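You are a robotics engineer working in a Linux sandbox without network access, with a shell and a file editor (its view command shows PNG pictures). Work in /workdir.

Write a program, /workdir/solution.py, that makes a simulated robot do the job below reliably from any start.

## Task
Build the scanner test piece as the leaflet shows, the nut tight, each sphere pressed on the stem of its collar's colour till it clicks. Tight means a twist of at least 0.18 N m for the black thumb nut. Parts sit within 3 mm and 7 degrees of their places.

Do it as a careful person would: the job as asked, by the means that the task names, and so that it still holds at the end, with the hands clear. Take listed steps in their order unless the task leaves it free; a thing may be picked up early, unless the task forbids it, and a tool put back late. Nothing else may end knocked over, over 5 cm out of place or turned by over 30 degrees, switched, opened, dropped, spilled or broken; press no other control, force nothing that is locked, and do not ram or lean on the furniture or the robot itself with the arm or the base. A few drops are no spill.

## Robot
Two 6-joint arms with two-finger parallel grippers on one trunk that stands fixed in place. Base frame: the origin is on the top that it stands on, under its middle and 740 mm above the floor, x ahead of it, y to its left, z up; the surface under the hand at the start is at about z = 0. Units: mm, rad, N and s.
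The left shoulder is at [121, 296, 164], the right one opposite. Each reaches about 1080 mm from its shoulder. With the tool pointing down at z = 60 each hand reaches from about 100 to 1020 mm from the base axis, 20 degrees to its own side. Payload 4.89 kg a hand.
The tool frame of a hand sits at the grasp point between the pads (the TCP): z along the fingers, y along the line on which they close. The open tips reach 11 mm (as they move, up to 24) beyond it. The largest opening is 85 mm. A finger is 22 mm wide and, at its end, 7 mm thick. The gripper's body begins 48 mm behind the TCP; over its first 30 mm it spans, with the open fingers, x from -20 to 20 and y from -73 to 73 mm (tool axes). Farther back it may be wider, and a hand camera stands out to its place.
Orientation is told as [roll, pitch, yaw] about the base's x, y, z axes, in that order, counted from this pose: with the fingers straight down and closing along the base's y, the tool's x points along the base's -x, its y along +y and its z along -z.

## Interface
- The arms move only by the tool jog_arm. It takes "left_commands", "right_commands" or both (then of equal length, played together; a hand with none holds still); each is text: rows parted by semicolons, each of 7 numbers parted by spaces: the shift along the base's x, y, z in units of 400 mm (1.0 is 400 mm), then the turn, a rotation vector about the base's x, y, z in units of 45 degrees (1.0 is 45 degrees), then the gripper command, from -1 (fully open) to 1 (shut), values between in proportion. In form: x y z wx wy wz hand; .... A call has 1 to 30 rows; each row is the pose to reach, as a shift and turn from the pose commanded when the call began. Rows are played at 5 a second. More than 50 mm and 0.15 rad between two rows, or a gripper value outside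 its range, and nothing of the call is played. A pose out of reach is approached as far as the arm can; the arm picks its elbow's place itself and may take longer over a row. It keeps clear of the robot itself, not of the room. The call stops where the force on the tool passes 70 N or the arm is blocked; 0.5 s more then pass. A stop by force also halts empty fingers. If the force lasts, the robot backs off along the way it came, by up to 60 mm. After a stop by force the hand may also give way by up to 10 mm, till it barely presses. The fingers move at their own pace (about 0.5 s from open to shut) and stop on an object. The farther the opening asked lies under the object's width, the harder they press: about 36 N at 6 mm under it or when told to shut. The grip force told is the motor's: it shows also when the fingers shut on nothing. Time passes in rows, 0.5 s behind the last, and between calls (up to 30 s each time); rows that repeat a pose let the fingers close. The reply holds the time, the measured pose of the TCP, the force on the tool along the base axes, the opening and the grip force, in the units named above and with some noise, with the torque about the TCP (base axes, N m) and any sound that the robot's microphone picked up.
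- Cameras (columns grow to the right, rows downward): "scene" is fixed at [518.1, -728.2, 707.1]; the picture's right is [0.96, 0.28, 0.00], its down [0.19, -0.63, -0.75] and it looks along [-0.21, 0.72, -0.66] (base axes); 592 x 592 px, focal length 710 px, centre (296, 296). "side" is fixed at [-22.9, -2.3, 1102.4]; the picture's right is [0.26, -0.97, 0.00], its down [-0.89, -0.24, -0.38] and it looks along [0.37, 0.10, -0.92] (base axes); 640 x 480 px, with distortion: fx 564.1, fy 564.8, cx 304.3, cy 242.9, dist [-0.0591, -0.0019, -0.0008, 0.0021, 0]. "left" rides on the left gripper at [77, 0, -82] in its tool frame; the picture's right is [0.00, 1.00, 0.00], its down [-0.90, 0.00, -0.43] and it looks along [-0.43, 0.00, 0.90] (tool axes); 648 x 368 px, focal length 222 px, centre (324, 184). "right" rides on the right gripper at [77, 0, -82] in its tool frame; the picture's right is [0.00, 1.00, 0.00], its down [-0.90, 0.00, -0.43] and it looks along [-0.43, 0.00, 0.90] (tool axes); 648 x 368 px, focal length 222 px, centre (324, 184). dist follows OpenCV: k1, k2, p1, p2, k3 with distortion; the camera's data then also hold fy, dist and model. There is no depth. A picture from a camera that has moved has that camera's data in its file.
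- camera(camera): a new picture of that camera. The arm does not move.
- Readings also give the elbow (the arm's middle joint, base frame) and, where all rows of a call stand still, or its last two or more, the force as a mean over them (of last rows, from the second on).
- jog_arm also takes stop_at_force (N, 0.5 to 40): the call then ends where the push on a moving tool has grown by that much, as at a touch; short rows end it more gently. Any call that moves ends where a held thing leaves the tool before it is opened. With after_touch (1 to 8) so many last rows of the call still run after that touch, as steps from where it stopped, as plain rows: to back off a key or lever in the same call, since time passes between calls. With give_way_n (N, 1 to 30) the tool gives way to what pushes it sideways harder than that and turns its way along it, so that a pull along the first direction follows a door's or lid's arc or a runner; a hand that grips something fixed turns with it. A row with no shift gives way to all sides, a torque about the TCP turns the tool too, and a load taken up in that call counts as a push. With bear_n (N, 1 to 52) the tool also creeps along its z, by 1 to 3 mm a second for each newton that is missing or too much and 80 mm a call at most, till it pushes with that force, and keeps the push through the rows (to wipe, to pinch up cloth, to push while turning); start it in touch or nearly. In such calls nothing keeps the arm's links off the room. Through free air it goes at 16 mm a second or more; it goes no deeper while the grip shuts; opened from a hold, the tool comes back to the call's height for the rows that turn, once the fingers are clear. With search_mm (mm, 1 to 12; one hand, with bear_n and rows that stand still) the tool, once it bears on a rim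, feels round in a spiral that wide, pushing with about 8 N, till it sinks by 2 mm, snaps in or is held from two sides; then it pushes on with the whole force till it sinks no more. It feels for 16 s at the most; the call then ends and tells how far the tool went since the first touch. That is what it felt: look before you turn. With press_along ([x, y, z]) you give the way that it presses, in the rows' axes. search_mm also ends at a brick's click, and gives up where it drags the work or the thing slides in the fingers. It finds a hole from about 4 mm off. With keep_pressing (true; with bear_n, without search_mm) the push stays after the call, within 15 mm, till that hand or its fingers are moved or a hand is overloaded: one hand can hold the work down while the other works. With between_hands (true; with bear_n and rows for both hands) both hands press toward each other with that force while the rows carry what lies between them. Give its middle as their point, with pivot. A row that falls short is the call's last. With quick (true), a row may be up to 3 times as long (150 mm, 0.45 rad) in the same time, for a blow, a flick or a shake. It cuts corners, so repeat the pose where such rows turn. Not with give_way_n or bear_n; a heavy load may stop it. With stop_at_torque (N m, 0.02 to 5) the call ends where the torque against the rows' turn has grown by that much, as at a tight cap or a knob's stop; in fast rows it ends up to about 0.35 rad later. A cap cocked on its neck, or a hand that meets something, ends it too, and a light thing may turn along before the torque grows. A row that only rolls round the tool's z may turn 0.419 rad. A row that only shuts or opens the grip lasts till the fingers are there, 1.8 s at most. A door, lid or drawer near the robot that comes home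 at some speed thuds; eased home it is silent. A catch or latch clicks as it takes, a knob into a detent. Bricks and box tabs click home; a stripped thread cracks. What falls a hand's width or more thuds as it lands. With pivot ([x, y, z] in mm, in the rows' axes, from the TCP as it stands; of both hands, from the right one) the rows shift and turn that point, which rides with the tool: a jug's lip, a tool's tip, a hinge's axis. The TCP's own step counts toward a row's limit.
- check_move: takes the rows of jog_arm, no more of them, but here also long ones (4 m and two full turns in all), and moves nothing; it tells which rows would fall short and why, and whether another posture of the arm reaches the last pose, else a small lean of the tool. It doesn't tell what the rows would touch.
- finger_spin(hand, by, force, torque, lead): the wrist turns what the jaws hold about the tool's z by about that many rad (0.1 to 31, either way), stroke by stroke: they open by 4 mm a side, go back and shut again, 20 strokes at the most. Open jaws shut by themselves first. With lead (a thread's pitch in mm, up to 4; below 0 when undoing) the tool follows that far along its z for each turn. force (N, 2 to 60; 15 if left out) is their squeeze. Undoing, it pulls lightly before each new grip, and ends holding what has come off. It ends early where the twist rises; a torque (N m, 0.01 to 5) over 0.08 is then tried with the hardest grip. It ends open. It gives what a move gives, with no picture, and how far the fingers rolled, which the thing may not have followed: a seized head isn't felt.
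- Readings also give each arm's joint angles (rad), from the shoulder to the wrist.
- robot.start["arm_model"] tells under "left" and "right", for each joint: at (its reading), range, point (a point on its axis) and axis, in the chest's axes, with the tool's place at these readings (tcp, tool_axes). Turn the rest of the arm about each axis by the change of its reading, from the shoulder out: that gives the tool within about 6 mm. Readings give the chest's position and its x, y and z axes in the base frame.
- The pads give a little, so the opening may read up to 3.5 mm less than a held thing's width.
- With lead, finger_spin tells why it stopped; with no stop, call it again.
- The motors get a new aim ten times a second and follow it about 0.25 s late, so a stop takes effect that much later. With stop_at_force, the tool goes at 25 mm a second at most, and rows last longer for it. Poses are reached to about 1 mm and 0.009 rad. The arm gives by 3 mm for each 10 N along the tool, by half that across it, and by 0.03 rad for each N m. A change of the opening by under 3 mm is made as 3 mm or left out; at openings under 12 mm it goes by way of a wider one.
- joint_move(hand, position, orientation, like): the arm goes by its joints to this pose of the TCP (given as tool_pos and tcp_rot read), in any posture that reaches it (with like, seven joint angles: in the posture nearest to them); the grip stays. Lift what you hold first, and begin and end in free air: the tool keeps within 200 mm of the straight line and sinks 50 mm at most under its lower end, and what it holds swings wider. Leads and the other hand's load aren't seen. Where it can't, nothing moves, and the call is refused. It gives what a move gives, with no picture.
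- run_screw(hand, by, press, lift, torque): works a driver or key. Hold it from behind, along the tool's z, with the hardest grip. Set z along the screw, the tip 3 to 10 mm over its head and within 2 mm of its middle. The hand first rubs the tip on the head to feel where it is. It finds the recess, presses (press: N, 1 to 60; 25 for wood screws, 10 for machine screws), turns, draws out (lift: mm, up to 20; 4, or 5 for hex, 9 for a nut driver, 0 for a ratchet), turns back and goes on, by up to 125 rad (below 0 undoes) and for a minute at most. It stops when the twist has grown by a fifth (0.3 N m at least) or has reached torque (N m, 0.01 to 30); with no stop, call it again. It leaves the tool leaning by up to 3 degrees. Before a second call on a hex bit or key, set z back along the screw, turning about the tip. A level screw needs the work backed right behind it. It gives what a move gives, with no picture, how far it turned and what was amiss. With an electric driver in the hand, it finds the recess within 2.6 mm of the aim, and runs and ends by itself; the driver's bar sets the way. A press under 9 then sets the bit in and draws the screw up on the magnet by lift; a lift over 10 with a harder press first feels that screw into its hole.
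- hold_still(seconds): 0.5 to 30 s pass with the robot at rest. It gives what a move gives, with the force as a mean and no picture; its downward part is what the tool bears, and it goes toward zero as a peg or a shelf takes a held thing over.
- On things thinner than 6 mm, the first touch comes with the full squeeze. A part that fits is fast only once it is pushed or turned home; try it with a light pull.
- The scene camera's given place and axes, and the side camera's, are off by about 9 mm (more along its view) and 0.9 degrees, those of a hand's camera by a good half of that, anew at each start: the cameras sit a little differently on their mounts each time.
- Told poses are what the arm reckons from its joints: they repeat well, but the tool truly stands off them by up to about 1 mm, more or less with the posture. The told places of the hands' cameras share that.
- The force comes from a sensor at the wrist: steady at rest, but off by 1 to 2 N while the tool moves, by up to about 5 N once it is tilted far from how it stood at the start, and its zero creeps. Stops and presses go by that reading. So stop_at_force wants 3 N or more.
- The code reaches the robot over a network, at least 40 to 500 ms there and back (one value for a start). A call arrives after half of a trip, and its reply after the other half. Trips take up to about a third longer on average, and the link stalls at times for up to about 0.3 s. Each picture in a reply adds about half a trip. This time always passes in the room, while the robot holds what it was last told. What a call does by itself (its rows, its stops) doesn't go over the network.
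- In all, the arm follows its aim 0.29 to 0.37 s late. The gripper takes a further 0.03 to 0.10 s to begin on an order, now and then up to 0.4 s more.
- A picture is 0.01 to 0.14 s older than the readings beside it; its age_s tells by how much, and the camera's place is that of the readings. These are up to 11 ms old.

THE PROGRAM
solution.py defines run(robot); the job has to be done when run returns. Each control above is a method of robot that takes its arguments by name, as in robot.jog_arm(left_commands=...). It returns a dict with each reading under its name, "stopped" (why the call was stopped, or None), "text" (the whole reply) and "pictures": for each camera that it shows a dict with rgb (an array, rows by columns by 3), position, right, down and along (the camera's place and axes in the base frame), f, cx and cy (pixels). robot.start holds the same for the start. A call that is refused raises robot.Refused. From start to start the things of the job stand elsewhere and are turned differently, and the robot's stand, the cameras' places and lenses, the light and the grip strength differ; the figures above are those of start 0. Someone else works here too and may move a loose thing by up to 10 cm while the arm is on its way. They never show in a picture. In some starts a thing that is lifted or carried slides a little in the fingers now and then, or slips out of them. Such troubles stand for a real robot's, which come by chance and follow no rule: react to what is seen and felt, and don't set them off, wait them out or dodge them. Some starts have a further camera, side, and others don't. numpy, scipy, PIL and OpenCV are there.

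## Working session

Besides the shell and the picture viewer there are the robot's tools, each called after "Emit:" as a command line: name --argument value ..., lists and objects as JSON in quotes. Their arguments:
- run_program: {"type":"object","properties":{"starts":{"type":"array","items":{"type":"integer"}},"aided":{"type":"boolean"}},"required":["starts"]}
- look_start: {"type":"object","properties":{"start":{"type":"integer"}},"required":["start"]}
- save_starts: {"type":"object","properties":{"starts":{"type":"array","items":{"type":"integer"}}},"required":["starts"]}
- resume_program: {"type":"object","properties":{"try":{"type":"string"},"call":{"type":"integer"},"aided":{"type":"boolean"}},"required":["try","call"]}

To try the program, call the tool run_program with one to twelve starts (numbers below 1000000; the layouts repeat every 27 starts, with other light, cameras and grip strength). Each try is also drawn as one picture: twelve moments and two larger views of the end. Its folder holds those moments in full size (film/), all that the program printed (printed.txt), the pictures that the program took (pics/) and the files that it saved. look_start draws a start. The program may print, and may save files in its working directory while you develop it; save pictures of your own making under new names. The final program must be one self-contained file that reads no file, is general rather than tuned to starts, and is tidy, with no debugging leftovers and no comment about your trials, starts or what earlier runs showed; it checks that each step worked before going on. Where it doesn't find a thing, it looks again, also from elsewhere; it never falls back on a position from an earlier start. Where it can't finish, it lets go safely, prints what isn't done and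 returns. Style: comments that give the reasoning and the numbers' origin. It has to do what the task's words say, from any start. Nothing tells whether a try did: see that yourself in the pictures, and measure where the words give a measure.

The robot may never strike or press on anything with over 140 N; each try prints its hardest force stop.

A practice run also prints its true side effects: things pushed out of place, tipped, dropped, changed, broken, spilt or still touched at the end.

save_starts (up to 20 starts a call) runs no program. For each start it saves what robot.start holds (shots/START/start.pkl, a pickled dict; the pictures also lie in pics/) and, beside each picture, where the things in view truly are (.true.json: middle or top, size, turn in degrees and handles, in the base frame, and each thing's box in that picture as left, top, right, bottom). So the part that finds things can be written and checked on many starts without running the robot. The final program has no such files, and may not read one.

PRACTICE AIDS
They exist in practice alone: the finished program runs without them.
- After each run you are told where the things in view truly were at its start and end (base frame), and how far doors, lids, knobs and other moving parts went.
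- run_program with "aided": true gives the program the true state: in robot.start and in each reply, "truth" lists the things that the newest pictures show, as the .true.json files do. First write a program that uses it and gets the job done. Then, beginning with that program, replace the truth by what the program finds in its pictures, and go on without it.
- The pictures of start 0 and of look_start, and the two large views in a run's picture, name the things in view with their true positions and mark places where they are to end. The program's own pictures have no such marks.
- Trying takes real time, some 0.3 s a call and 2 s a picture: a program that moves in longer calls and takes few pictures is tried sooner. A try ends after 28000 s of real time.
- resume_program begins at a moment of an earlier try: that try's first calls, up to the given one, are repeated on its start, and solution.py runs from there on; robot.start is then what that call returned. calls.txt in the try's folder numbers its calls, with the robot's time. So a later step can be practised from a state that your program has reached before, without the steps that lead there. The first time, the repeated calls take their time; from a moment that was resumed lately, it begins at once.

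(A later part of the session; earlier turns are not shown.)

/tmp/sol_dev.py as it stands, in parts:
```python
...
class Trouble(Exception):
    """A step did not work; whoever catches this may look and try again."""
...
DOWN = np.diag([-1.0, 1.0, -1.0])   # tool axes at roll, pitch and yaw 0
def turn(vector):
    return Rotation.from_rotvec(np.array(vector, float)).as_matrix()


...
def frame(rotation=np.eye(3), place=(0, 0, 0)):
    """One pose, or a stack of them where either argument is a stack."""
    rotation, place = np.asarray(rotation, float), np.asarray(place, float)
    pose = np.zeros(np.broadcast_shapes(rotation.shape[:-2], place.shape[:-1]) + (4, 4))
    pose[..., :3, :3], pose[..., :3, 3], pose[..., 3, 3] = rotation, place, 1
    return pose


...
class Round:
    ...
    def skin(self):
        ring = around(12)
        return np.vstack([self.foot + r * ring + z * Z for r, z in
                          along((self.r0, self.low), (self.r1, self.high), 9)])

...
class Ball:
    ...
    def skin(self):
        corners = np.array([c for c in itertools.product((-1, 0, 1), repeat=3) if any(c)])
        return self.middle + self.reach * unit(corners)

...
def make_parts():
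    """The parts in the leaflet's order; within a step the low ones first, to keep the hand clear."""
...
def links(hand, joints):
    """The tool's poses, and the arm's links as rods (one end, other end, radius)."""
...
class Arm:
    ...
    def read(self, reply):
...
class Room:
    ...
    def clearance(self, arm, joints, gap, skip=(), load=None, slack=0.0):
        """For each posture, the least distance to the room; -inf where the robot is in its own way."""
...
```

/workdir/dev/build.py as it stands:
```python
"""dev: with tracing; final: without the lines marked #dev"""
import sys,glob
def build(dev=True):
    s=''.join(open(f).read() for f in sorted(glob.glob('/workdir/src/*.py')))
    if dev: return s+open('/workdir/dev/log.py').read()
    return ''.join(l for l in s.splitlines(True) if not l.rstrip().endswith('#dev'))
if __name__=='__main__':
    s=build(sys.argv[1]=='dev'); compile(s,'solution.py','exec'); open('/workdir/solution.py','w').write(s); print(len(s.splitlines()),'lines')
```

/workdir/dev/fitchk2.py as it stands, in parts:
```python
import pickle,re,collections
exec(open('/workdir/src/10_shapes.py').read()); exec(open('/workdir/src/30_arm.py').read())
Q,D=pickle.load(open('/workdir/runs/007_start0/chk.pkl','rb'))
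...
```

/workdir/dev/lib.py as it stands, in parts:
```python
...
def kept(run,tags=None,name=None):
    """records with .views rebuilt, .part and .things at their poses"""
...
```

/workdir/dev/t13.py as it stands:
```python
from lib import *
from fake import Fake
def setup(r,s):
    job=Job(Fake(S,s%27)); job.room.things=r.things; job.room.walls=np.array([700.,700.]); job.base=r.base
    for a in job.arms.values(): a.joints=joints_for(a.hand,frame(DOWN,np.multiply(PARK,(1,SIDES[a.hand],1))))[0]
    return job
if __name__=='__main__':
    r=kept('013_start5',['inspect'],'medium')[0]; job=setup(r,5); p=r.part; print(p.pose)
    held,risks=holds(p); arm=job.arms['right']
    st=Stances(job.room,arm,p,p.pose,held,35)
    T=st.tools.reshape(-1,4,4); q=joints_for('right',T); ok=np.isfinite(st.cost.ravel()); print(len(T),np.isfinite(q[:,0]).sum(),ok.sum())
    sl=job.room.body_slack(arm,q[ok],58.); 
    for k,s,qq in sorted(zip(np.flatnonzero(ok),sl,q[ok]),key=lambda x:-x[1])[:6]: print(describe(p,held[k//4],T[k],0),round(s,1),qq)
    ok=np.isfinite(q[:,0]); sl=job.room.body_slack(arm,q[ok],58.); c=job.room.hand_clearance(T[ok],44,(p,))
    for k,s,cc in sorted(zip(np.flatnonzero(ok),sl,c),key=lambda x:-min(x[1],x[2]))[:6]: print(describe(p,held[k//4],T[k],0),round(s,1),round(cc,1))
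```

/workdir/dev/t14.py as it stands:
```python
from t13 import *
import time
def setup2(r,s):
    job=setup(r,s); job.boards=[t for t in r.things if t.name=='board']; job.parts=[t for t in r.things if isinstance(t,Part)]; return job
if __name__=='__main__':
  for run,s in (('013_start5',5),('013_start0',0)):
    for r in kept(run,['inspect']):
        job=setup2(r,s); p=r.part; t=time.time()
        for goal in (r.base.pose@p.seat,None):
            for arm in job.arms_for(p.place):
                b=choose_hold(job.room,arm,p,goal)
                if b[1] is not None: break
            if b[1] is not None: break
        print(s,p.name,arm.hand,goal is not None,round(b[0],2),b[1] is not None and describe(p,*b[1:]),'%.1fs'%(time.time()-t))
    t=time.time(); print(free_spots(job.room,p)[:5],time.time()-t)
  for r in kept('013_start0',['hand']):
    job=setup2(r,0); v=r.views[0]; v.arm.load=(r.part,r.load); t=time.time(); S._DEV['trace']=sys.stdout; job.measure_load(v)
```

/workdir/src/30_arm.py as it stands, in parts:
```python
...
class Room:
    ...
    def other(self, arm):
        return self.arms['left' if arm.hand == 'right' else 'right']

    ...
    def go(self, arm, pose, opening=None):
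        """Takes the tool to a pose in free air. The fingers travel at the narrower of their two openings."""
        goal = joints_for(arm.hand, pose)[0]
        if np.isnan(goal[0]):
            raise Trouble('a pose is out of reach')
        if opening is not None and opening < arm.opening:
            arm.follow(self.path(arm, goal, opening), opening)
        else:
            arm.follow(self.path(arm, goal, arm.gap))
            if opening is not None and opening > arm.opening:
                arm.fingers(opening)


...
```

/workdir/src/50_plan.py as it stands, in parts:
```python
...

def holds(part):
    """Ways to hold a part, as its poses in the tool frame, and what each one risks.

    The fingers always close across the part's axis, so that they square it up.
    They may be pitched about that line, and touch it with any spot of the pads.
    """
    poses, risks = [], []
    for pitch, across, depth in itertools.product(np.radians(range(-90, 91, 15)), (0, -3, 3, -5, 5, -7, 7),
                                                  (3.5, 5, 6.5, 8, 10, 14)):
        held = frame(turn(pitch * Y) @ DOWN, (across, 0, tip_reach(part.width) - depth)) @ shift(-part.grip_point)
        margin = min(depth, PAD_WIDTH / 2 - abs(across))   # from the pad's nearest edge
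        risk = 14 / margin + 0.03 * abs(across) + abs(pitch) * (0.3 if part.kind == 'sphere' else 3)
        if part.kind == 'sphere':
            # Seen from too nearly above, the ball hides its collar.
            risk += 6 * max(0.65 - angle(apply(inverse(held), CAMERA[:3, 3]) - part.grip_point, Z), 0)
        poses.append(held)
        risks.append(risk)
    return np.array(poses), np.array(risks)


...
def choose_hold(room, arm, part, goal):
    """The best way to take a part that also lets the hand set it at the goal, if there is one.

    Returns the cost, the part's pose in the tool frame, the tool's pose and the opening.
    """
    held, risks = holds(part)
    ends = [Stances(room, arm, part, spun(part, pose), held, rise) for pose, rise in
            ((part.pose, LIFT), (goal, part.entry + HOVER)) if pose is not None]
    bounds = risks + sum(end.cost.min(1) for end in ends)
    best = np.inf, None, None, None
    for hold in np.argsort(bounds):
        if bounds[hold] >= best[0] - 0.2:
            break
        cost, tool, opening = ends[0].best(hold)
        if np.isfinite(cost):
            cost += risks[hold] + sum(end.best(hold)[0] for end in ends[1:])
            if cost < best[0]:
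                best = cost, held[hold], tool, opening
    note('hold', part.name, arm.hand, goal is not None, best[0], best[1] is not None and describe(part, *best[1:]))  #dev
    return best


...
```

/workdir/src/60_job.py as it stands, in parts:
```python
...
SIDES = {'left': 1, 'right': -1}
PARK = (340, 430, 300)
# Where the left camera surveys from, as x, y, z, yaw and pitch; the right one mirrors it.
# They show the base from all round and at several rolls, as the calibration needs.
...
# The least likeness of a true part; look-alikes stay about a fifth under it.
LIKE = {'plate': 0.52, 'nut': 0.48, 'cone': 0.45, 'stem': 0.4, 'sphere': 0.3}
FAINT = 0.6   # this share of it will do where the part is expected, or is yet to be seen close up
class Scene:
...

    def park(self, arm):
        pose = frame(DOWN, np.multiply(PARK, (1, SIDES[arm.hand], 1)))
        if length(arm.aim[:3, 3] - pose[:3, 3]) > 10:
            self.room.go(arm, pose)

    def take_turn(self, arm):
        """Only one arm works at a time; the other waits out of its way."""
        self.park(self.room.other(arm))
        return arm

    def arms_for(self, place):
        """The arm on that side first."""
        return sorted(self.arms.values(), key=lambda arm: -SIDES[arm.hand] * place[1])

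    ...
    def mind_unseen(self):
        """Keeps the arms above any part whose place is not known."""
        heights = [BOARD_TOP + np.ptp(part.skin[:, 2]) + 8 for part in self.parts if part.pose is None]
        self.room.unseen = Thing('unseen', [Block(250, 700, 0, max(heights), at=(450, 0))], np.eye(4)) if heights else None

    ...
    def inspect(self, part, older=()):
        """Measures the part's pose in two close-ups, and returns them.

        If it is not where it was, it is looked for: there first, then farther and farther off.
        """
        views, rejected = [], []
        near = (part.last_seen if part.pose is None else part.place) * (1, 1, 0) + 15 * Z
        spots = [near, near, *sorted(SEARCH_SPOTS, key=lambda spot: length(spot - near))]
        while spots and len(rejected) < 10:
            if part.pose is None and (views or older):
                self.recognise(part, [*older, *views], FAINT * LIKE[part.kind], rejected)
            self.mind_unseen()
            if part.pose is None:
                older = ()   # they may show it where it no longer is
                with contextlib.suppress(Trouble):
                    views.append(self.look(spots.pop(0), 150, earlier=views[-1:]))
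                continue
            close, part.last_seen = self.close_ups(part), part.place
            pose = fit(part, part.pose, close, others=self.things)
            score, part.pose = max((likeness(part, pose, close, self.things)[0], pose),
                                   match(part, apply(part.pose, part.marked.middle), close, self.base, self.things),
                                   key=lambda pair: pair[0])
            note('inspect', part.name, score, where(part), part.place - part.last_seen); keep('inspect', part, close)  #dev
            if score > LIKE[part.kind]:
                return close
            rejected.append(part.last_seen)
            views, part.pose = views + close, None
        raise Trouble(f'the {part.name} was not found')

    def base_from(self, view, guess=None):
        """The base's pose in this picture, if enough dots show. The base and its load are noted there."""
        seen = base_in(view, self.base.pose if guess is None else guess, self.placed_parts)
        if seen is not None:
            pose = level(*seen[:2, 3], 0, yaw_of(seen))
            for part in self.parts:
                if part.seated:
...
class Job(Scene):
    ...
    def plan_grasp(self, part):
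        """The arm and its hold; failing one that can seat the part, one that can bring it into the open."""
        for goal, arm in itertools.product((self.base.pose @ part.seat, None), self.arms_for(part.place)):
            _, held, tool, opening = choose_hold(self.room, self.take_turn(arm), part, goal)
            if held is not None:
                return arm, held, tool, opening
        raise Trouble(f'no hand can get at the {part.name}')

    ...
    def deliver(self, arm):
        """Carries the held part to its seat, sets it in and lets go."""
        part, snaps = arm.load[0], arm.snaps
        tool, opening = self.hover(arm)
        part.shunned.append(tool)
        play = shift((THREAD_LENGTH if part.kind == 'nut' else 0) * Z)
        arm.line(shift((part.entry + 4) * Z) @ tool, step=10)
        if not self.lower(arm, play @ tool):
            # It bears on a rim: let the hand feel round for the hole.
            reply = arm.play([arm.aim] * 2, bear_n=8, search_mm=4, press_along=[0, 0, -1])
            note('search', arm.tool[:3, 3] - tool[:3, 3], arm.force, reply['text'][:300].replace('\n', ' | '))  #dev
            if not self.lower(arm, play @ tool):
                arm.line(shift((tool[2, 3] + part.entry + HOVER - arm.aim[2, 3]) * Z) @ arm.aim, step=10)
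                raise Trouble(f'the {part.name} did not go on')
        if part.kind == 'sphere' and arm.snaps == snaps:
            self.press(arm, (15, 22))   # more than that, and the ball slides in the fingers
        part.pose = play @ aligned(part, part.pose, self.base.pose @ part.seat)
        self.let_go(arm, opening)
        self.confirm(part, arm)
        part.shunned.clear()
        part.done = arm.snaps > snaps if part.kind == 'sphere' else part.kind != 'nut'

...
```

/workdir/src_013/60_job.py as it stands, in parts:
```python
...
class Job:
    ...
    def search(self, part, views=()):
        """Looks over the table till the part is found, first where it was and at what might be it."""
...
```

View /workdir/v/a.png

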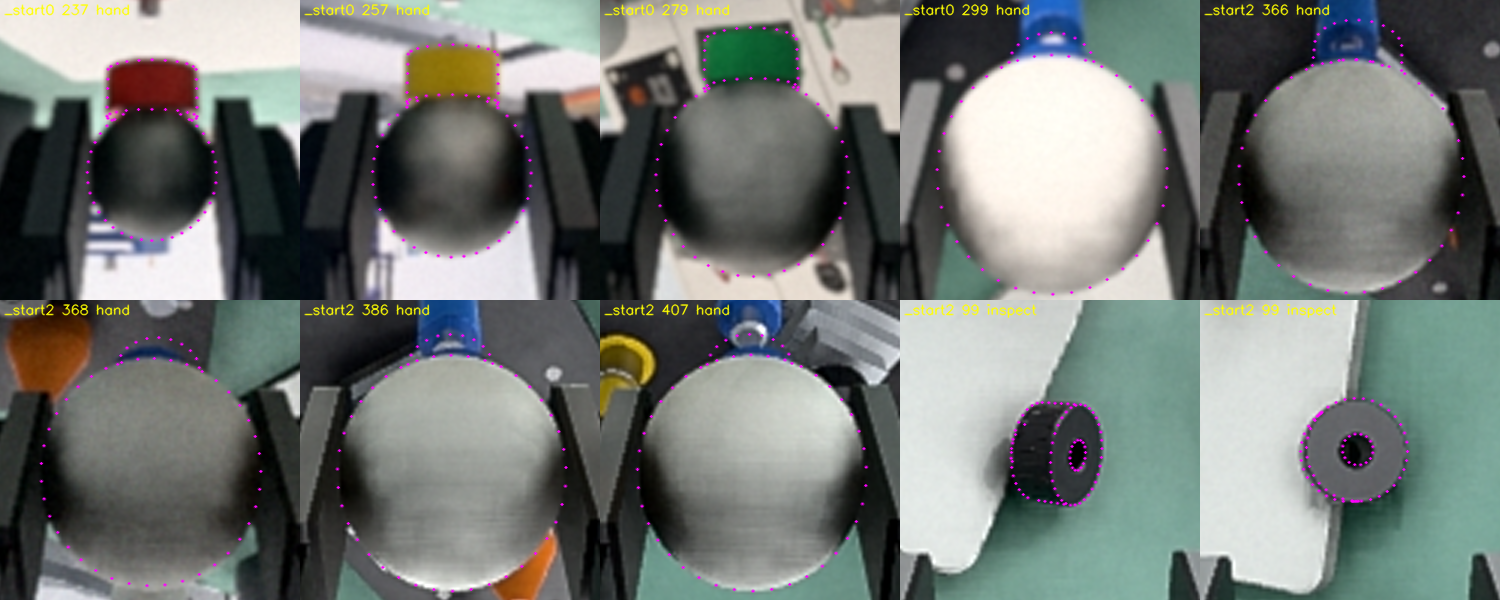

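```bash
cd /workdir && python3 - <<'E'
def sub(path, old, new, count=1):
    s=open(path).read(); assert s.count(old)>=1, (path, old); open(path,'w').write(s.replace(old,new,count))
sub('src/50_plan.py','6 * max(0.65 - angle','6 * max(1.1 - angle')
sub('src/50_plan.py','''def holds(part):''','''def holds(part, most_pitch):''')
sub('src/50_plan.py','''    for pitch, across, depth in itertools.product(np.radians(range(-90, 91, 15)), (0, -3, 3, -5, 5, -7, 7),
                                                  (3.5, 5, 6.5, 8, 10, 14)):''','''    for pitch, across, depth in itertools.product(np.radians(range(-most_pitch, most_pitch + 1, 15)),
                                                  (0, -3, 3, -5, 5, -7, 7), (3.5, 5, 6.5, 8, 10, 14)):''')
sub('src/50_plan.py','held, risks = holds(part)','held, risks = holds(part, 180 if goal is None else 90)')
sub('src/60_job.py',"'nut': 0.48","'nut': 0.4")
sub('src/60_job.py',"(15, 22)","(16, 24)")
E
cat > dev/t16.py <<'E'
from t14 import *
r=kept('014_start5',['inspect'],'red stem')[0]; job=setup2(r,5); p=r.part; job.room.walls=np.array([700.,585.])
print(p.pose)
L,R=job.arms['left'],job.arms['right']
print('own',choose_hold(job.room,L,p,None)[0])
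home=L.joints.copy(); print(home)
t=time.time()
for q1 in (-1.6,-1.2,-0.8,-0.4,0,0.4,0.8,1.2,1.6,2,2.4):
  for q2,q3 in ((-0.6,2.2),(-0.3,1.7),(-0.9,2.3),(0,1.4),(0.4,1.0),(0.7,0.9),(-0.2,2.0)):
    for q4 in (q2+q3-0.0,):
        q=np.array([q1,q2,q3,q4,np.pi/2,0.]); L.joints=home
        c=job.room.clearance(L,q,40.)[0]; T=links('left',q)[0][0]
        if c<10: continue
        L.joints=q; b=choose_hold(job.room,R,p,None)
        print(q,T[:3,3].round(),T[:3,2].round(1),round(c),round(b[0],1))
print(time.time()-t)
E
cd dev && python3 t16.py
```

```text
[[  0.9    0.24  -0.37 229.69]
 [  0.36   0.09   0.93 394.76]
 [  0.26  -0.97  -0.     7.98]
 [  0.     0.     0.     1.  ]]
own 12.939801245891672
[-0.53 -0.61  2.11  1.49  1.57 -0.53]
[-0.4  -0.6   2.2   1.6   1.57  0.  ] [344. 395. 261.] [ 0. -0. -1.] 25 11.9
[-0.4  -0.9   2.3   1.4   1.57  0.  ] [253. 356. 253.] [ 0. -0. -1.] 25 inf
[ 0.   -0.6   2.2   1.6   1.57  0.  ] [312. 286. 261.] [ 0. -0. -1.] 25 inf
[ 0.   -0.9   2.3   1.4   1.57  0.  ] [213. 286. 253.] [ 0. -0. -1.] 25 inf
[ 0.   -0.2   2.    1.8   1.57  0.  ] [457. 286. 249.] [ 0. -0. -1.] 25 10.3
[ 0.4  -0.6   2.2   1.6   1.57  0.  ] [240. 198. 261.] [ 0. -0. -1.] 25 inf
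[ 0.4  -0.2   2.    1.8   1.57  0.  ] [374. 142. 249.] [ 0. -0. -1.] 25 inf
[0.8  0.7  0.9  1.6  1.57 0.  ] [ 497. -223.  236.] [-0. -0. -1.] 25 8.6
[ 0.8  -0.2   2.    1.8   1.57  0.  ] [241.  42. 249.] [-0. -0. -1.] 25 inf
[ 1.2  -0.2   2.    1.8   1.57  0.  ] [ 79.   1. 249.] [-0. -0. -1.] 25 inf
6.272200345993042
```

```bash
cd /workdir && cat > dev/t16.py <<'E'
from t14 import *
r=kept('014_start5',['inspect'],'red stem')[0]; job=setup2(r,5); job.room.walls=np.array([700.,585.])
job.room.things=[t for t in r.things if t.name in ('base','leaflet')]
L,R=job.arms['left'],job.arms['right']; home=L.joints.copy()
P={p.name:p for p in make_parts()}
def post(q1,q2,q3,q4=None,q5=np.pi/2): return np.array([q1,q2,q3,q2+q3 if q4 is None else q4,q5,0.])
alts={'a':post(0,0.0,1.7),'b':post(-0.45,-0.2,1.9),'c':post(-0.9,-0.9,2.3),'d':post(-0.2,-0.5,1.7,2.6)}
for k,q in alts.items(): print(k,job.room.clearance(L,q,40.),links('left',q)[0][0][:3,3].round())
name=sys.argv[1]; p=P[name]
for rad in (110,140,170,200):
    row=[]
    for d in (-100,-70,-40,-10,20,50):
        c=np.array([60+rad*np.cos(np.radians(d)),420+rad*np.sin(np.radians(d)),0]); s=''
        for az in (0,45,90,135):
            Rm=turn(np.radians(az)*Z)@(turn(np.radians(90 if p.kind=='stem' else 81)*Y) if p.kind!='plate' else turn(np.radians(-az/2)*Z))
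            p.pose=frame(Rm,c-(Rm@p.middle)*(1,1,0)-Z*(p.skin@Rm[2]).min()); L.joints=home
            if np.isfinite(choose_hold(job.room,L,p,None)[0]): s+='o'; continue
            if np.isfinite(choose_hold(job.room,R,p,None)[0]): s+='h'; continue
            for k,q in alts.items():
                L.joints=q
                if np.isfinite(choose_hold(job.room,R,p,None)[0]): s+=k; break
            else: s+='-'
        row.append(s)
    print(name,rad,*row,flush=True)
E
cd dev && (timeout 560 python3 t16.py "red stem" > /tmp/a.txt & timeout 560 python3 t16.py "medium step plate" > /tmp/b.txt; wait; cat /tmp/a.txt; tail -4 /tmp/b.txt)
```

```text
a [25.] [549. 286. 296.]
b [-31.07] [482. 475. 288.]
c [-inf] [260. 457. 253.]
d [-139.42] [495. 372. 736.]
red stem 110 ---- a--- a--a o--a a--h ----
red stem 140 -o-o aooo oaoo oaao o--o ---h
red stem 170 bo-o oooo oaoo oaao --ao ---h
red stem 200 hooo o-oo oaoo oaoo o-ao ----
medium step plate 110 ---- -o-- a-oa aaah a--h ----
medium step plate 140 boo- oooo oooo oooo ohoo --hh
medium step plate 170 boo- oooo oooo oooo aooo -ah-
medium step plate 200 oooo oooo oooo oooo oooo ----
```

```bash
cd /workdir && python3 - <<'E'
def sub(path, old, new, count=1):
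    s=open(path).read(); assert s.count(old)>=1, (path, old); open(path,'w').write(s.replace(old,new,count))
j='src/60_job.py'
sub(j,'''PARK = (340, 430, 300)
''','''PARK = (340, 430, 300)        # where the left hand waits; the right one mirrors it
PARK_AHEAD = (530, 290, 300)  # or here, to let the other hand reach in close to this arm's foot
''')
sub(j,'''    def park(self, arm):
        pose = frame(DOWN, np.multiply(PARK, (1, SIDES[arm.hand], 1)))
''','''    def park(self, arm, spot=PARK):
        pose = frame(DOWN, np.multiply(spot, (1, SIDES[arm.hand], 1)))
''')
sub(j,'''        for goal, arm in itertools.product((self.base.pose @ part.seat, None), self.arms_for(part.place)):
            _, held, tool, opening = choose_hold(self.room, self.take_turn(arm), part, goal)
            if held is not None:
                return arm, held, tool, opening
''','''        for goal, spot in ((self.base.pose @ part.seat, PARK), (None, PARK), (None, PARK_AHEAD)):
            for arm in self.arms_for(part.place):
                with contextlib.suppress(Trouble):
                    self.park(self.room.other(arm), spot)
                    _, held, tool, opening = choose_hold(self.room, arm, part, goal)
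                    if held is not None:
                        return arm, held, tool, opening
''')
sub(j,'''        views, rejected = [], []
''','''        views, rejected, doubtful = [], [], [(0.75 * LIKE[part.kind], None, None)]
''')
sub(j,'''            rejected.append(part.last_seen)
            views, part.pose = views + close, None
        raise Trouble(f'the {part.name} was not found')
''','''            rejected.append(part.last_seen)
            doubtful.append((score, part.pose, close))
            views, part.pose = views + close, None
        # With nothing better anywhere, a near miss is the part in a poor light.
        _, part.pose, close = max(doubtful, key=lambda entry: entry[0])
        self.mind_unseen()
        if close is None:
            raise Trouble(f'the {part.name} was not found')
        return close
''')
sub(j,'''reply['text'][:300].replace('\\n', ' | '))  #dev''','''[l for l in reply['text'].splitlines() if not l.startswith(('left_', 'right_', 'time', 'chest'))])  #dev''')
a='src/30_arm.py'
sub(a,'''        if np.isnan(goal[0]):
            raise Trouble('a pose is out of reach')
''','''        if self.clearance(arm, goal, min(arm.gap, opening or 85), (self.unseen,), slack=-5)[0] < -5:
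            raise Trouble('a pose is out of reach, or too near something')
''')
E
grep -n "def go" -A14 src/30_arm.py
```

```text
356:    def go(self, arm, pose, opening=None):
357-        """Takes the tool to a pose in free air. The fingers travel at the narrower of their two openings."""
358-        goal = joints_for(arm.hand, pose)[0]
359-        if self.clearance(arm, goal, min(arm.gap, opening or 85), (self.unseen,), slack=-5)[0] < -5:
360-            raise Trouble('a pose is out of reach, or too near something')
361-        if opening is not None and opening < arm.opening:
362-            arm.follow(self.path(arm, goal, opening), opening)
363-        else:
364-            arm.follow(self.path(arm, goal, arm.gap))
365-            if opening is not None and opening > arm.opening:
366-                arm.fingers(opening)
367-
368-
369-def shortened(way, free):
370-    result, at = [way[0]], 0
```

```bash
cd /workdir && python3 dev/build.py dev && cat > dev/sum.py <<'E'
"""sum.py <run prefix>: what is out of the ordinary in each trace"""
import sys,re,glob,numpy as np
for f in [f for a in sys.argv[1:] for f in sorted(glob.glob(f'/workdir/runs/{a}*/trace.txt'))]:
    print('==',f.split('/')[-2]); part=''; n=0
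    for l in open(f):
        l=l.rstrip(); show=False
        m=re.search(r'(inspect|pregrasp|in hand|set|hold) (\w+ step plate|thumb nut|cone|\w+ stem|\w+ sphere)',l)
        if m: part=m[2]
        v=[np.array(x.split(),float) for x in re.findall(r'\[([-\d. e]+)\]',l)]
        if re.search('TROUBLE|aside|search|heard: (?!snap)',l) or ('STOPPED' in l and 'twist' not in l): show=True
        elif ' in hand ' in l: show=np.abs(v[1]).max()>1.5 or np.abs(v[2]).max()>4
        elif ' inspect ' in l: show=np.linalg.norm(v[1])>4
        elif ' pregrasp ' in l: show=np.linalg.norm(v[0])>1.5
        elif ' lower 7' in l or ' lower 9' in l or ' press 18' in l or ' press 26' in l or ' press 36' in l: show=True; l+=' '+part
        elif ' hold ' in l: show=' False ' in l or 'inf' in l or float(l.split('True')[1].split()[0])>7
        elif ' recognise ' in l: show=l.endswith('False')
        elif ' stem False' in l: show=True
        if show:
            n+=1
            if n<=14: print('  ',l[:170])
    if n>14: print('   ...',n-14,'more')
E
```

```text
1799 lines
```

Emit:
run_program --starts '[1,3,5,7,8,11,12,24,26]'

```text
start 1: the program ran to its end; ended at 724 s after 305 calls; force stops 0; side effects: none; picture: runs/015_start1/film.png
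truly, at the start (base frame, mm): test piece base middle [325.0, 69.0, 35.0], turned -91.0 degrees; red stem middle [217.0, 445.0, 35.0], turned -166.0 degrees; yellow stem middle [399.0, 421.0, 44.0], turned -90.0 degrees; green stem middle [399.0, 259.0, 53.0], turned -90.0 degrees; blue stem middle [399.0, 367.0, 62.0], turned -90.0 degrees; large step plate middle [337.0, -288.0, 13.0], turned -174.0 degrees; medium step plate middle [234.0, -115.0, 13.0], turned 159.0 degrees; small step plate middle [450.0, -239.0, 11.0], turned 143.0 degrees; gauge cone middle [170.0, -277.0, 27.0], turned -87.0 degrees; red collar sphere middle [208.0, 285.0, 20.0], turned 128.0 degrees; yellow collar sphere middle [392.0, 537.0, 14.0], turned 136.0 degrees; green collar sphere middle [429.0, 325.0, 25.0], turned 179.0 degrees; blue collar sphere middle [265.0, 318.0, 32.0], turned 25.0 degrees; black thumb nut middle [433.0, -133.0, 17.0], turned -125.0 degrees; test piece leaflet middle [578.0, 47.0, 133.0], turned -91.0 degrees; sphere parts board middle [314.0, 340.0, 12.0], turned -90.0 degrees
truly, at the end (base frame, mm): test piece base middle [324.0, 69.0, 35.0], turned -90.0 degrees; red stem middle [268.0, -36.0, 50.0], turned 134.0 degrees; yellow stem middle [270.0, 174.0, 59.0], turned -135.0 degrees; green stem middle [378.0, -37.0, 68.0], turned -120.0 degrees; blue stem middle [380.0, 173.0, 77.0], turned -121.0 degrees; large step plate middle [325.0, 104.0, 28.0], turned -91.0 degrees; medium step plate middle [325.0, 103.0, 38.0], turned 179.0 degrees; small step plate middle [324.0, 104.0, 48.0], turned 179.0 degrees; gauge cone middle [324.0, 20.0, 45.0], turned -178.0 degrees; red collar sphere middle [268.0, -36.0, 86.0], turned 47.0 degrees; yellow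 collar sphere middle [270.0, 174.0, 107.0], turned -79.0 degrees; green collar sphere middle [378.0, -37.0, 127.0], turned 55.0 degrees; blue collar sphere middle [380.0, 174.0, 148.0], turned 55.0 degrees; black thumb nut middle [324.0, 104.0, 61.0], turned -119.0 degrees; sphere parts board middle [314.0, 340.0, 12.0], turned -90.0 degrees; gauge parts board middle [314.0, -220.0, 4.0], turned -90.0 degrees
The test piece is built.

start 3: the program ran to its end; ended at 1011 s after 439 calls; force stops 1, the hardest at 70 N; side effects: none; picture: runs/015_start3/film.png
truly, at the start (base frame, mm): test piece base middle [252.0, 30.0, 35.0], turned -25.0 degrees; red stem middle [227.0, 207.0, 35.0], turned -51.0 degrees; yellow stem middle [349.0, 371.0, 44.0], turned -90.0 degrees; green stem middle [349.0, 209.0, 53.0], turned -90.0 degrees; blue stem middle [349.0, 317.0, 62.0], turned -90.0 degrees; large step plate middle [255.0, -343.0, 13.0], turned -10.0 degrees; medium step plate middle [263.0, -232.0, 13.0], turned -112.0 degrees; small step plate middle [364.0, -360.0, 11.0], turned 61.0 degrees; gauge cone middle [181.0, -338.0, 30.0], turned 168.0 degrees; red collar sphere middle [147.0, 225.0, 20.0], turned 85.0 degrees; yellow collar sphere middle [517.0, 334.0, 14.0], turned -35.0 degrees; green collar sphere middle [280.0, 385.0, 24.0], turned -98.0 degrees; blue collar sphere middle [191.0, 536.0, 18.0], turned -4.0 degrees; black thumb nut middle [184.0, -150.0, 17.0], turned -134.0 degrees; test piece leaflet middle [526.0, -2.0, 133.0], turned -91.0 degrees; sphere parts board middle [264.0, 290.0, 12.0], turned -90.0 degrees
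truly, at the end (base frame, mm): test piece base middle [252.0, 30.0, 35.0], turned -25.0 degrees; red stem middle [405.0, -168.0, 8.0], turned 125.0 degrees; yellow stem middle [134.0, 24.0, 59.0], turned -145.0 degrees; green stem middle [370.0, 35.0, 68.0], turned -114.0 degrees; blue stem middle [179.0, 123.0, 77.0], turned -145.0 degrees; large step plate middle [220.0, 44.0, 28.0], turned 65.0 degrees; medium step plate middle [220.0, 44.0, 38.0], turned -115.0 degrees; small step plate middle [220.0, 44.0, 48.0], turned 155.0 degrees; gauge cone middle [295.0, 9.0, 45.0], turned 99.0 degrees; red collar sphere middle [323.0, -67.0, 57.0], turned 42.0 degrees; yellow collar sphere middle [517.0, 334.0, 14.0], turned -35.0 degrees; green collar sphere middle [280.0, 385.0, 24.0], turned -98.0 degrees; blue collar sphere middle [191.0, 536.0, 18.0], turned -4.0 degrees; black thumb nut middle [220.0, 44.0, 61.0], turned -140.0 degrees; sphere parts board middle [264.0, 290.0, 12.0], turned -90.0 degrees; gauge parts board middle [235.0, -246.0, 4.0], turned -87.0 degrees
Once more: the fingers missed the large step plate.
Once more: the right arm was held up: stopped in row 7 (right hand): the held thing left the tool; the commanded pose is now the measured one.
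The medium step plate slipped out of the fingers.
Once more: the red sphere is not on its seat.
Once more: the red sphere is not on its seat.
Once more: no hand can get at the red sphere.
Once more: no hand can get at the red sphere.
Once more: the red sphere is no longer where it was.
Once more: the red sphere is not on its seat.
Once more: no hand can get at the red sphere.
Once more: no hand can get at the red sphere.
Once more: no hand can get at the red sphere.
Once more: no hand can get at the red sphere.
Stopped: the red sphere could not be fitted.
Not done: red sphere, yellow sphere, green sphere, blue sphere.

start 5: the program ran to its end; ended at 798 s after 325 calls; force stops 0; side effects: none; picture: runs/015_start5/film.png
truly, at the start (base frame, mm): test piece base middle [279.0, 6.0, 35.0], turned -8.0 degrees; red stem middle [220.0, 419.0, 7.0], turned 21.0 degrees; yellow stem middle [437.0, 364.0, 44.0], turned -87.0 degrees; green stem middle [444.0, 202.0, 53.0], turned -87.0 degrees; blue stem middle [440.0, 310.0, 62.0], turned -87.0 degrees; large step plate middle [504.0, -272.0, 10.0], turned -142.0 degrees; medium step plate middle [246.0, -397.0, 9.0], turned 100.0 degrees; small step plate middle [338.0, -141.0, 11.0], turned -76.0 degrees; gauge cone middle [294.0, -236.0, 30.0], turned 25.0 degrees; red collar sphere middle [408.0, 205.0, 20.0], turned 105.0 degrees; yellow collar sphere middle [339.0, 212.0, 22.0], turned -44.0 degrees; green collar sphere middle [245.0, 157.0, 23.0], turned -71.0 degrees; blue collar sphere middle [389.0, 319.0, 32.0], turned 18.0 degrees; black thumb nut middle [485.0, -365.0, 13.0], turned 151.0 degrees; test piece leaflet middle [608.0, 99.0, 133.0], turned -91.0 degrees; gauge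 parts board middle [355.0, -263.0, 4.0], turned -94.0 degrees
truly, at the end (base frame, mm): test piece base middle [278.0, 5.0, 35.0], turned -8.0 degrees; red stem middle [374.0, -63.0, 50.0], turned 2.0 degrees; yellow stem middle [167.0, -35.0, 59.0], turned -155.0 degrees; green stem middle [390.0, 46.0, 68.0], turned -110.0 degrees; blue stem middle [182.0, 74.0, 77.0], turned -140.0 degrees; large step plate middle [244.0, 10.0, 28.0], turned -97.0 degrees; medium step plate middle [243.0, 10.0, 38.0], turned 82.0 degrees; small step plate middle [243.0, 10.0, 48.0], turned -98.0 degrees; gauge cone middle [325.0, -1.0, 45.0], turned 62.0 degrees; red collar sphere middle [374.0, -63.0, 86.0], turned 52.0 degrees; yellow collar sphere middle [167.0, -35.0, 107.0], turned 72.0 degrees; green collar sphere middle [390.0, 46.0, 127.0], turned 168.0 degrees; blue collar sphere middle [182.0, 74.0, 148.0], turned -35.0 degrees; black thumb nut middle [243.0, 10.0, 61.0], turned -78.0 degrees; sphere parts board middle [356.0, 279.0, 12.0], turned -87.0 degrees; gauge parts board middle [355.0, -263.0, 4.0], turned -94.0 degrees
Once more: the red stem cannot be set in as it is held.
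Once more: the red stem cannot be set in as it is held.
The test piece is built.

start 7: the program ran to its end; ended at 704 s after 295 calls; force stops 0; side effects: none; picture: runs/015_start7/film.png
truly, at the start (base frame, mm): test piece base middle [344.0, 64.0, 35.0], turned -178.0 degrees; red stem middle [467.0, 211.0, 27.0], turned 1.0 degrees; yellow stem middle [449.0, 421.0, 44.0], turned -90.0 degrees; green stem middle [449.0, 259.0, 53.0], turned -90.0 degrees; blue stem middle [449.0, 367.0, 62.0], turned -90.0 degrees; large step plate middle [480.0, -300.0, 13.0], turned -114.0 degrees; medium step plate middle [342.0, -256.0, 13.0], turned 85.0 degrees; small step plate middle [331.0, -163.0, 13.0], turned -119.0 degrees; gauge cone middle [345.0, -322.0, 30.0], turned 85.0 degrees; red collar sphere middle [234.0, 212.0, 14.0], turned -106.0 degrees; yellow collar sphere middle [242.0, 477.0, 14.0], turned 40.0 degrees; green collar sphere middle [411.0, 246.0, 24.0], turned 17.0 degrees; blue collar sphere middle [324.0, 314.0, 32.0], turned -110.0 degrees; black thumb nut middle [277.0, -335.0, 13.0], turned -14.0 degrees; test piece leaflet middle [613.0, 12.0, 133.0], turned -89.0 degrees; gauge parts board middle [364.0, -209.0, 4.0], turned -87.0 degrees
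truly, at the end (base frame, mm): test piece base middle [344.0, 64.0, 35.0], turned -178.0 degrees; red stem middle [238.0, 116.0, 50.0], turned -9.0 degrees; yellow stem middle [448.0, 122.0, 59.0], turned -133.0 degrees; green stem middle [241.0, 6.0, 68.0], turned -133.0 degrees; blue stem middle [451.0, 12.0, 77.0], turned -134.0 degrees; large step plate middle [379.0, 65.0, 28.0], turned -88.0 degrees; medium step plate middle [379.0, 65.0, 38.0], turned 92.0 degrees; small step plate middle [379.0, 65.0, 48.0], turned -88.0 degrees; gauge cone middle [296.0, 63.0, 45.0], turned 147.0 degrees; red collar sphere middle [238.0, 116.0, 86.0], turned 26.0 degrees; yellow collar sphere middle [448.0, 122.0, 107.0], turned 86.0 degrees; green collar sphere middle [241.0, 6.0, 127.0], turned 89.0 degrees; blue collar sphere middle [451.0, 12.0, 148.0], turned 162.0 degrees; black thumb nut middle [379.0, 65.0, 61.0], turned 81.0 degrees; sphere parts board middle [364.0, 340.0, 12.0], turned -90.0 degrees; gauge parts board middle [364.0, -209.0, 4.0], turned -87.0 degrees
The test piece is built.

start 8: the program ran to its end; ended at 759 s after 301 calls; force stops 0; side effects: none; picture: runs/015_start8/film.png
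truly, at the start (base frame, mm): test piece base middle [221.0, 65.0, 35.0], turned -106.0 degrees; red stem middle [191.0, 252.0, 35.0], turned 78.0 degrees; yellow stem middle [399.0, 421.0, 44.0], turned -90.0 degrees; green stem middle [399.0, 259.0, 53.0], turned -90.0 degrees; blue stem middle [399.0, 367.0, 62.0], turned -90.0 degrees; large step plate middle [452.0, -325.0, 11.0], turned 179.0 degrees; medium step plate middle [218.0, -147.0, 13.0], turned 0.0 degrees; small step plate middle [416.0, -265.0, 13.0], turned -76.0 degrees; gauge cone middle [172.0, -249.0, 27.0], turned 34.0 degrees; red collar sphere middle [283.0, 335.0, 20.0], turned 90.0 degrees; yellow collar sphere middle [263.0, 279.0, 22.0], turned -42.0 degrees; green collar sphere middle [520.0, 449.0, 16.0], turned -147.0 degrees; blue collar sphere middle [218.0, 443.0, 32.0], turned 145.0 degrees; black thumb nut middle [179.0, -332.0, 13.0], turned -8.0 degrees; test piece leaflet middle [563.0, -36.0, 133.0], turned -90.0 degrees; sphere parts board middle [314.0, 340.0, 12.0], turned -90.0 degrees
truly, at the end (base frame, mm): test piece base middle [220.0, 65.0, 35.0], turned -106.0 degrees; red stem middle [138.0, -21.0, 50.0], turned -178.0 degrees; yellow stem middle [197.0, 181.0, 59.0], turned -151.0 degrees; green stem middle [244.0, -51.0, 68.0], turned -136.0 degrees; blue stem middle [303.0, 151.0, 77.0], turned -136.0 degrees; large step plate middle [230.0, 99.0, 28.0], turned -106.0 degrees; medium step plate middle [230.0, 98.0, 38.0], turned -16.0 degrees; small step plate middle [230.0, 98.0, 48.0], turned -16.0 degrees; gauge cone middle [207.0, 18.0, 45.0], turned 108.0 degrees; red collar sphere middle [138.0, -21.0, 86.0], turned 48.0 degrees; yellow collar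 sphere middle [197.0, 181.0, 107.0], turned -114.0 degrees; green collar sphere middle [244.0, -51.0, 127.0], turned 160.0 degrees; blue collar sphere middle [302.0, 151.0, 148.0], turned -21.0 degrees; black thumb nut middle [230.0, 98.0, 61.0], turned -91.0 degrees; sphere parts board middle [314.0, 340.0, 12.0], turned -90.0 degrees; gauge parts board middle [318.0, -228.0, 4.0], turned -92.0 degrees
The test piece is built.

start 11: the program ran to its end; ended at 1251 s after 358 calls; force stops 0; side effects: none; picture: runs/015_start11/film.png
truly, at the start (base frame, mm): test piece base middle [220.0, -42.0, 35.0], turned 7.0 degrees; red stem middle [328.0, 156.0, 35.0], turned 49.0 degrees; yellow stem middle [389.0, 318.0, 44.0], turned -86.0 degrees; green stem middle [399.0, 156.0, 53.0], turned -86.0 degrees; blue stem middle [392.0, 264.0, 62.0], turned -86.0 degrees; large step plate middle [412.0, -366.0, 13.0], turned 147.0 degrees; medium step plate middle [280.0, -405.0, 13.0], turned 72.0 degrees; small step plate middle [429.0, -259.0, 10.0], turned 29.0 degrees; gauge cone middle [217.0, -426.0, 30.0], turned 6.0 degrees; red collar sphere middle [264.0, 324.0, 20.0], turned 117.0 degrees; yellow collar sphere middle [332.0, 326.0, 22.0], turned -135.0 degrees; green collar sphere middle [189.0, 328.0, 24.0], turned 152.0 degrees; blue collar sphere middle [272.0, 94.0, 20.0], turned -169.0 degrees; black thumb nut middle [304.0, -242.0, 17.0], turned 167.0 degrees; test piece leaflet middle [570.0, -25.0, 133.0], turned -90.0 degrees; sphere parts board middle [309.0, 232.0, 12.0], turned -86.0 degrees
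truly, at the end (base frame, mm): test piece base middle [219.0, -43.0, 35.0], turned 7.0 degrees; red stem middle [330.0, -84.0, 50.0], turned 27.0 degrees; yellow stem middle [122.0, -111.0, 59.0], turned -154.0 degrees; green stem middle [317.0, 25.0, 68.0], turned -109.0 degrees; blue stem middle [321.0, -280.0, 62.0], turned 124.0 degrees; large step plate middle [184.0, -47.0, 28.0], turned -173.0 degrees; medium step plate middle [185.0, -47.0, 38.0], turned -83.0 degrees; small step plate middle [185.0, -47.0, 48.0], turned 97.0 degrees; gauge cone middle [267.0, -37.0, 45.0], turned -77.0 degrees; red collar sphere middle [264.0, 324.0, 20.0], turned 117.0 degrees; yellow collar sphere middle [332.0, 326.0, 22.0], turned -135.0 degrees; green collar sphere middle [189.0, 328.0, 24.0], turned 152.0 degrees; blue collar sphere middle [272.0, 94.0, 20.0], turned -169.0 degrees; black thumb nut middle [185.0, -47.0, 61.0], turned 179.0 degrees; gauge parts board middle [296.0, -306.0, 4.0], turned -80.0 degrees; sphere parts board middle [309.0, 232.0, 12.0], turned -86.0 degrees
Once more: the blue stem cannot be set in as it is held.
Once more: the blue stem cannot be set in as it is held.
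Once more: the blue stem cannot be set in as it is held.
Once more: the blue stem cannot be set in as it is held.
Once more: the blue stem cannot be set in as it is held.
Once more: the blue stem cannot be set in as it is held.
Once more: the blue stem cannot be set in as it is held.
Once more: the blue stem cannot be set in as it is held.
Once more: the blue stem cannot be set in as it is held.
Once more: the blue stem cannot be set in as it is held.
Stopped: the blue stem could not be fitted.
Not done: blue stem, red sphere, yellow sphere, green sphere, blue sphere.

start 12: the program ran to its end; ended at 649 s after 222 calls; force stops 0; side effects: none; picture: runs/015_start12/film.png
truly, at the start (base frame, mm): test piece base middle [359.0, -40.0, 35.0], turned -90.0 degrees; red stem middle [318.0, 108.0, 7.0], turned 121.0 degrees; yellow stem middle [449.0, 321.0, 44.0], turned -90.0 degrees; green stem middle [449.0, 159.0, 53.0], turned -90.0 degrees; blue stem middle [449.0, 267.0, 62.0], turned -90.0 degrees; large step plate middle [397.0, -236.0, 13.0], turned 164.0 degrees; medium step plate middle [258.0, -281.0, 13.0], turned 29.0 degrees; small step plate middle [475.0, -228.0, 13.0], turned 61.0 degrees; gauge cone middle [336.0, -389.0, 30.0], turned 45.0 degrees; red collar sphere middle [309.0, 204.0, 20.0], turned -26.0 degrees; yellow collar sphere middle [317.0, 280.0, 22.0], turned 117.0 degrees; green collar sphere middle [350.0, 140.0, 24.0], turned -106.0 degrees; blue collar sphere middle [282.0, 489.0, 18.0], turned 73.0 degrees; black thumb nut middle [329.0, -225.0, 17.0], turned 162.0 degrees; test piece leaflet middle [610.0, -29.0, 133.0], turned -90.0 degrees; sphere parts board middle [364.0, 240.0, 12.0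], turned -90.0 degrees
truly, at the end (base frame, mm): test piece base middle [358.0, -40.0, 35.0], turned -90.0 degrees; red stem middle [318.0, 108.0, 7.0], turned 121.0 degrees; yellow stem middle [449.0, 321.0, 44.0], turned -90.0 degrees; green stem middle [449.0, 159.0, 53.0], turned -90.0 degrees; blue stem middle [449.0, 267.0, 62.0], turned -90.0 degrees; large step plate middle [358.0, -5.0, 28.0], turned -180.0 degrees; medium step plate middle [358.0, -5.0, 38.0], turned 90.0 degrees; small step plate middle [358.0, -5.0, 48.0], turned 90.0 degrees; gauge cone middle [359.0, -88.0, 45.0], turned 105.0 degrees; red collar sphere middle [309.0, 204.0, 20.0], turned -26.0 degrees; yellow collar sphere middle [317.0, 280.0, 22.0], turned 117.0 degrees; green collar sphere middle [350.0, 140.0, 24.0], turned -106.0 degrees; blue collar sphere middle [282.0, 489.0, 18.0], turned 73.0 degrees; black thumb nut middle [358.0, -5.0, 61.0], turned 159.0 degrees; gauge parts board middle [360.0, -335.0, 4.0], turned -89.0 degrees; sphere parts board middle [364.0, 240.0, 12.0], turned -90.0 degrees
Once more: no hand can get at the red stem.
Once more: no hand can get at the red stem.
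Once more: no hand can get at the red stem.
Once more: no hand can get at the red stem.
Once more: no hand can get at the red stem.
Once more: no hand can get at the red stem.
Once more: no hand can get at the red stem.
Once more: no hand can get at the red stem.
Once more: no hand can get at the red stem.
Once more: no hand can get at the red stem.
Stopped: the red stem could not be fitted.
Not done: red stem, yellow stem, green stem, blue stem, red sphere, yellow sphere, green sphere, blue sphere.

start 24: the program ran to its end; ended at 734 s after 312 calls; force stops 0; side effects: none; picture: runs/015_start24/film.png
truly, at the start (base frame, mm): test piece base middle [305.0, -98.0, 35.0], turned 24.0 degrees; red stem middle [344.0, 207.0, 35.0], turned -48.0 degrees; yellow stem middle [435.0, 276.0, 44.0], turned -91.0 degrees; green stem middle [433.0, 114.0, 53.0], turned -91.0 degrees; blue stem middle [434.0, 222.0, 62.0], turned -91.0 degrees; large step plate middle [324.0, -376.0, 13.0], turned -27.0 degrees; medium step plate middle [235.0, -329.0, 13.0], turned -178.0 degrees; small step plate middle [441.0, -490.0, 12.0], turned -15.0 degrees; gauge cone middle [217.0, -416.0, 27.0], turned -62.0 degrees; red collar sphere middle [367.0, 122.0, 20.0], turned 57.0 degrees; yellow collar sphere middle [499.0, -21.0, 14.0], turned -5.0 degrees; green collar sphere middle [260.0, 109.0, 24.0], turned -10.0 degrees; blue collar sphere middle [251.0, 437.0, 18.0], turned -145.0 degrees; black thumb nut middle [437.0, -320.0, 17.0], turned 150.0 degrees; test piece leaflet middle [616.0, -29.0, 133.0], turned -89.0 degrees; sphere parts board middle [349.0, 195.0, 12.0], turned -91.0 degrees
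truly, at the end (base frame, mm): test piece base middle [304.0, -99.0, 35.0], turned 24.0 degrees; red stem middle [422.0, -106.0, 50.0], turned -68.0 degrees; yellow stem middle [231.0, -192.0, 59.0], turned -81.0 degrees; green stem middle [377.0, -5.0, 68.0], turned -112.0 degrees; blue stem middle [186.0, -92.0, 77.0], turned -141.0 degrees; large step plate middle [272.0, -113.0, 28.0], turned 24.0 degrees; medium step plate middle [272.0, -113.0, 38.0], turned -66.0 degrees; small step plate middle [272.0, -113.0, 48.0], turned 24.0 degrees; gauge cone middle [347.0, -79.0, 45.0], turned -125.0 degrees; red collar sphere middle [422.0, -106.0, 86.0], turned 64.0 degrees; yellow collar sphere middle [231.0, -192.0, 107.0], turned -13.0 degrees; green collar sphere middle [377.0, -5.0, 127.0], turned 134.0 degrees; blue collar sphere middle [186.0, -92.0, 148.0], turned 174.0 degrees; black thumb nut middle [272.0, -113.0, 61.0], turned 172.0 degrees; gauge parts board middle [361.0, -373.0, 4.0], turned -89.0 degrees; sphere parts board middle [349.0, 195.0, 12.0], turned -91.0 degrees
The test piece is built.

start 26: the program ran to its end; ended at 815 s after 318 calls; force stops 0; side effects: none; picture: runs/015_start26/film.png
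truly, at the start (base frame, mm): test piece base middle [337.0, -5.0, 35.0], turned 3.0 degrees; red stem middle [196.0, 346.0, 8.0], turned 81.0 degrees; yellow stem middle [452.0, 369.0, 44.0], turned -94.0 degrees; green stem middle [442.0, 207.0, 53.0], turned -94.0 degrees; blue stem middle [449.0, 315.0, 62.0], turned -94.0 degrees; large step plate middle [234.0, -263.0, 13.0], turned -172.0 degrees; medium step plate middle [432.0, -245.0, 13.0], turned 2.0 degrees; small step plate middle [343.0, -191.0, 13.0], turned 2.0 degrees; gauge cone middle [426.0, -359.0, 30.0], turned -84.0 degrees; red collar sphere middle [458.0, 99.0, 12.0], turned -85.0 degrees; yellow collar sphere middle [300.0, 293.0, 22.0], turned 32.0 degrees; green collar sphere middle [485.0, 269.0, 24.0], turned -93.0 degrees; blue collar sphere middle [314.0, 207.0, 32.0], turned 179.0 degrees; black thumb nut middle [373.0, -341.0, 17.0], turned -82.0 degrees; test piece leaflet middle [619.0, -12.0, 133.0], turned -92.0 degrees; gauge parts board middle [359.0, -276.0, 4.0], turned -86.0 degrees
truly, at the end (base frame, mm): test piece base middle [336.0, -6.0, 35.0], turned 3.0 degrees; red stem middle [444.0, -55.0, 50.0], turned -12.0 degrees; yellow stem middle [234.0, -66.0, 59.0], turned -165.0 degrees; green stem middle [438.0, 55.0, 68.0], turned -105.0 degrees; blue stem middle [228.0, 44.0, 77.0], turned -151.0 degrees; large step plate middle [301.0, -7.0, 28.0], turned -87.0 degrees; medium step plate middle [301.0, -7.0, 38.0], turned 3.0 degrees; small step plate middle [301.0, -7.0, 48.0], turned 3.0 degrees; gauge cone middle [384.0, -3.0, 45.0], turned -38.0 degrees; red collar sphere middle [458.0, 99.0, 12.0], turned -85.0 degrees; yellow collar sphere middle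 [300.0, 293.0, 22.0], turned 32.0 degrees; green collar sphere middle [485.0, 269.0, 24.0], turned -93.0 degrees; blue collar sphere middle [314.0, 207.0, 32.0], turned 179.0 degrees; black thumb nut middle [301.0, -7.0, 61.0], turned -62.0 degrees; sphere parts board middle [362.0, 293.0, 12.0], turned -94.0 degrees; gauge parts board middle [359.0, -276.0, 4.0], turned -86.0 degrees
Once more: the red stem cannot be set in as it is held.
Once more: no hand can get at the red sphere.
Once more: no hand can get at the red sphere.
Once more: no hand can get at the red sphere.
Once more: no hand can get at the red sphere.
Once more: no hand can get at the red sphere.
Once more: no hand can get at the red sphere.
Once more: no hand can get at the red sphere.
Once more: no hand can get at the red sphere.
Once more: no hand can get at the red sphere.
Once more: no hand can get at the red sphere.
Stopped: the red sphere could not be fitted.
Not done: red sphere, yellow sphere, green sphere, blue sphere.
```

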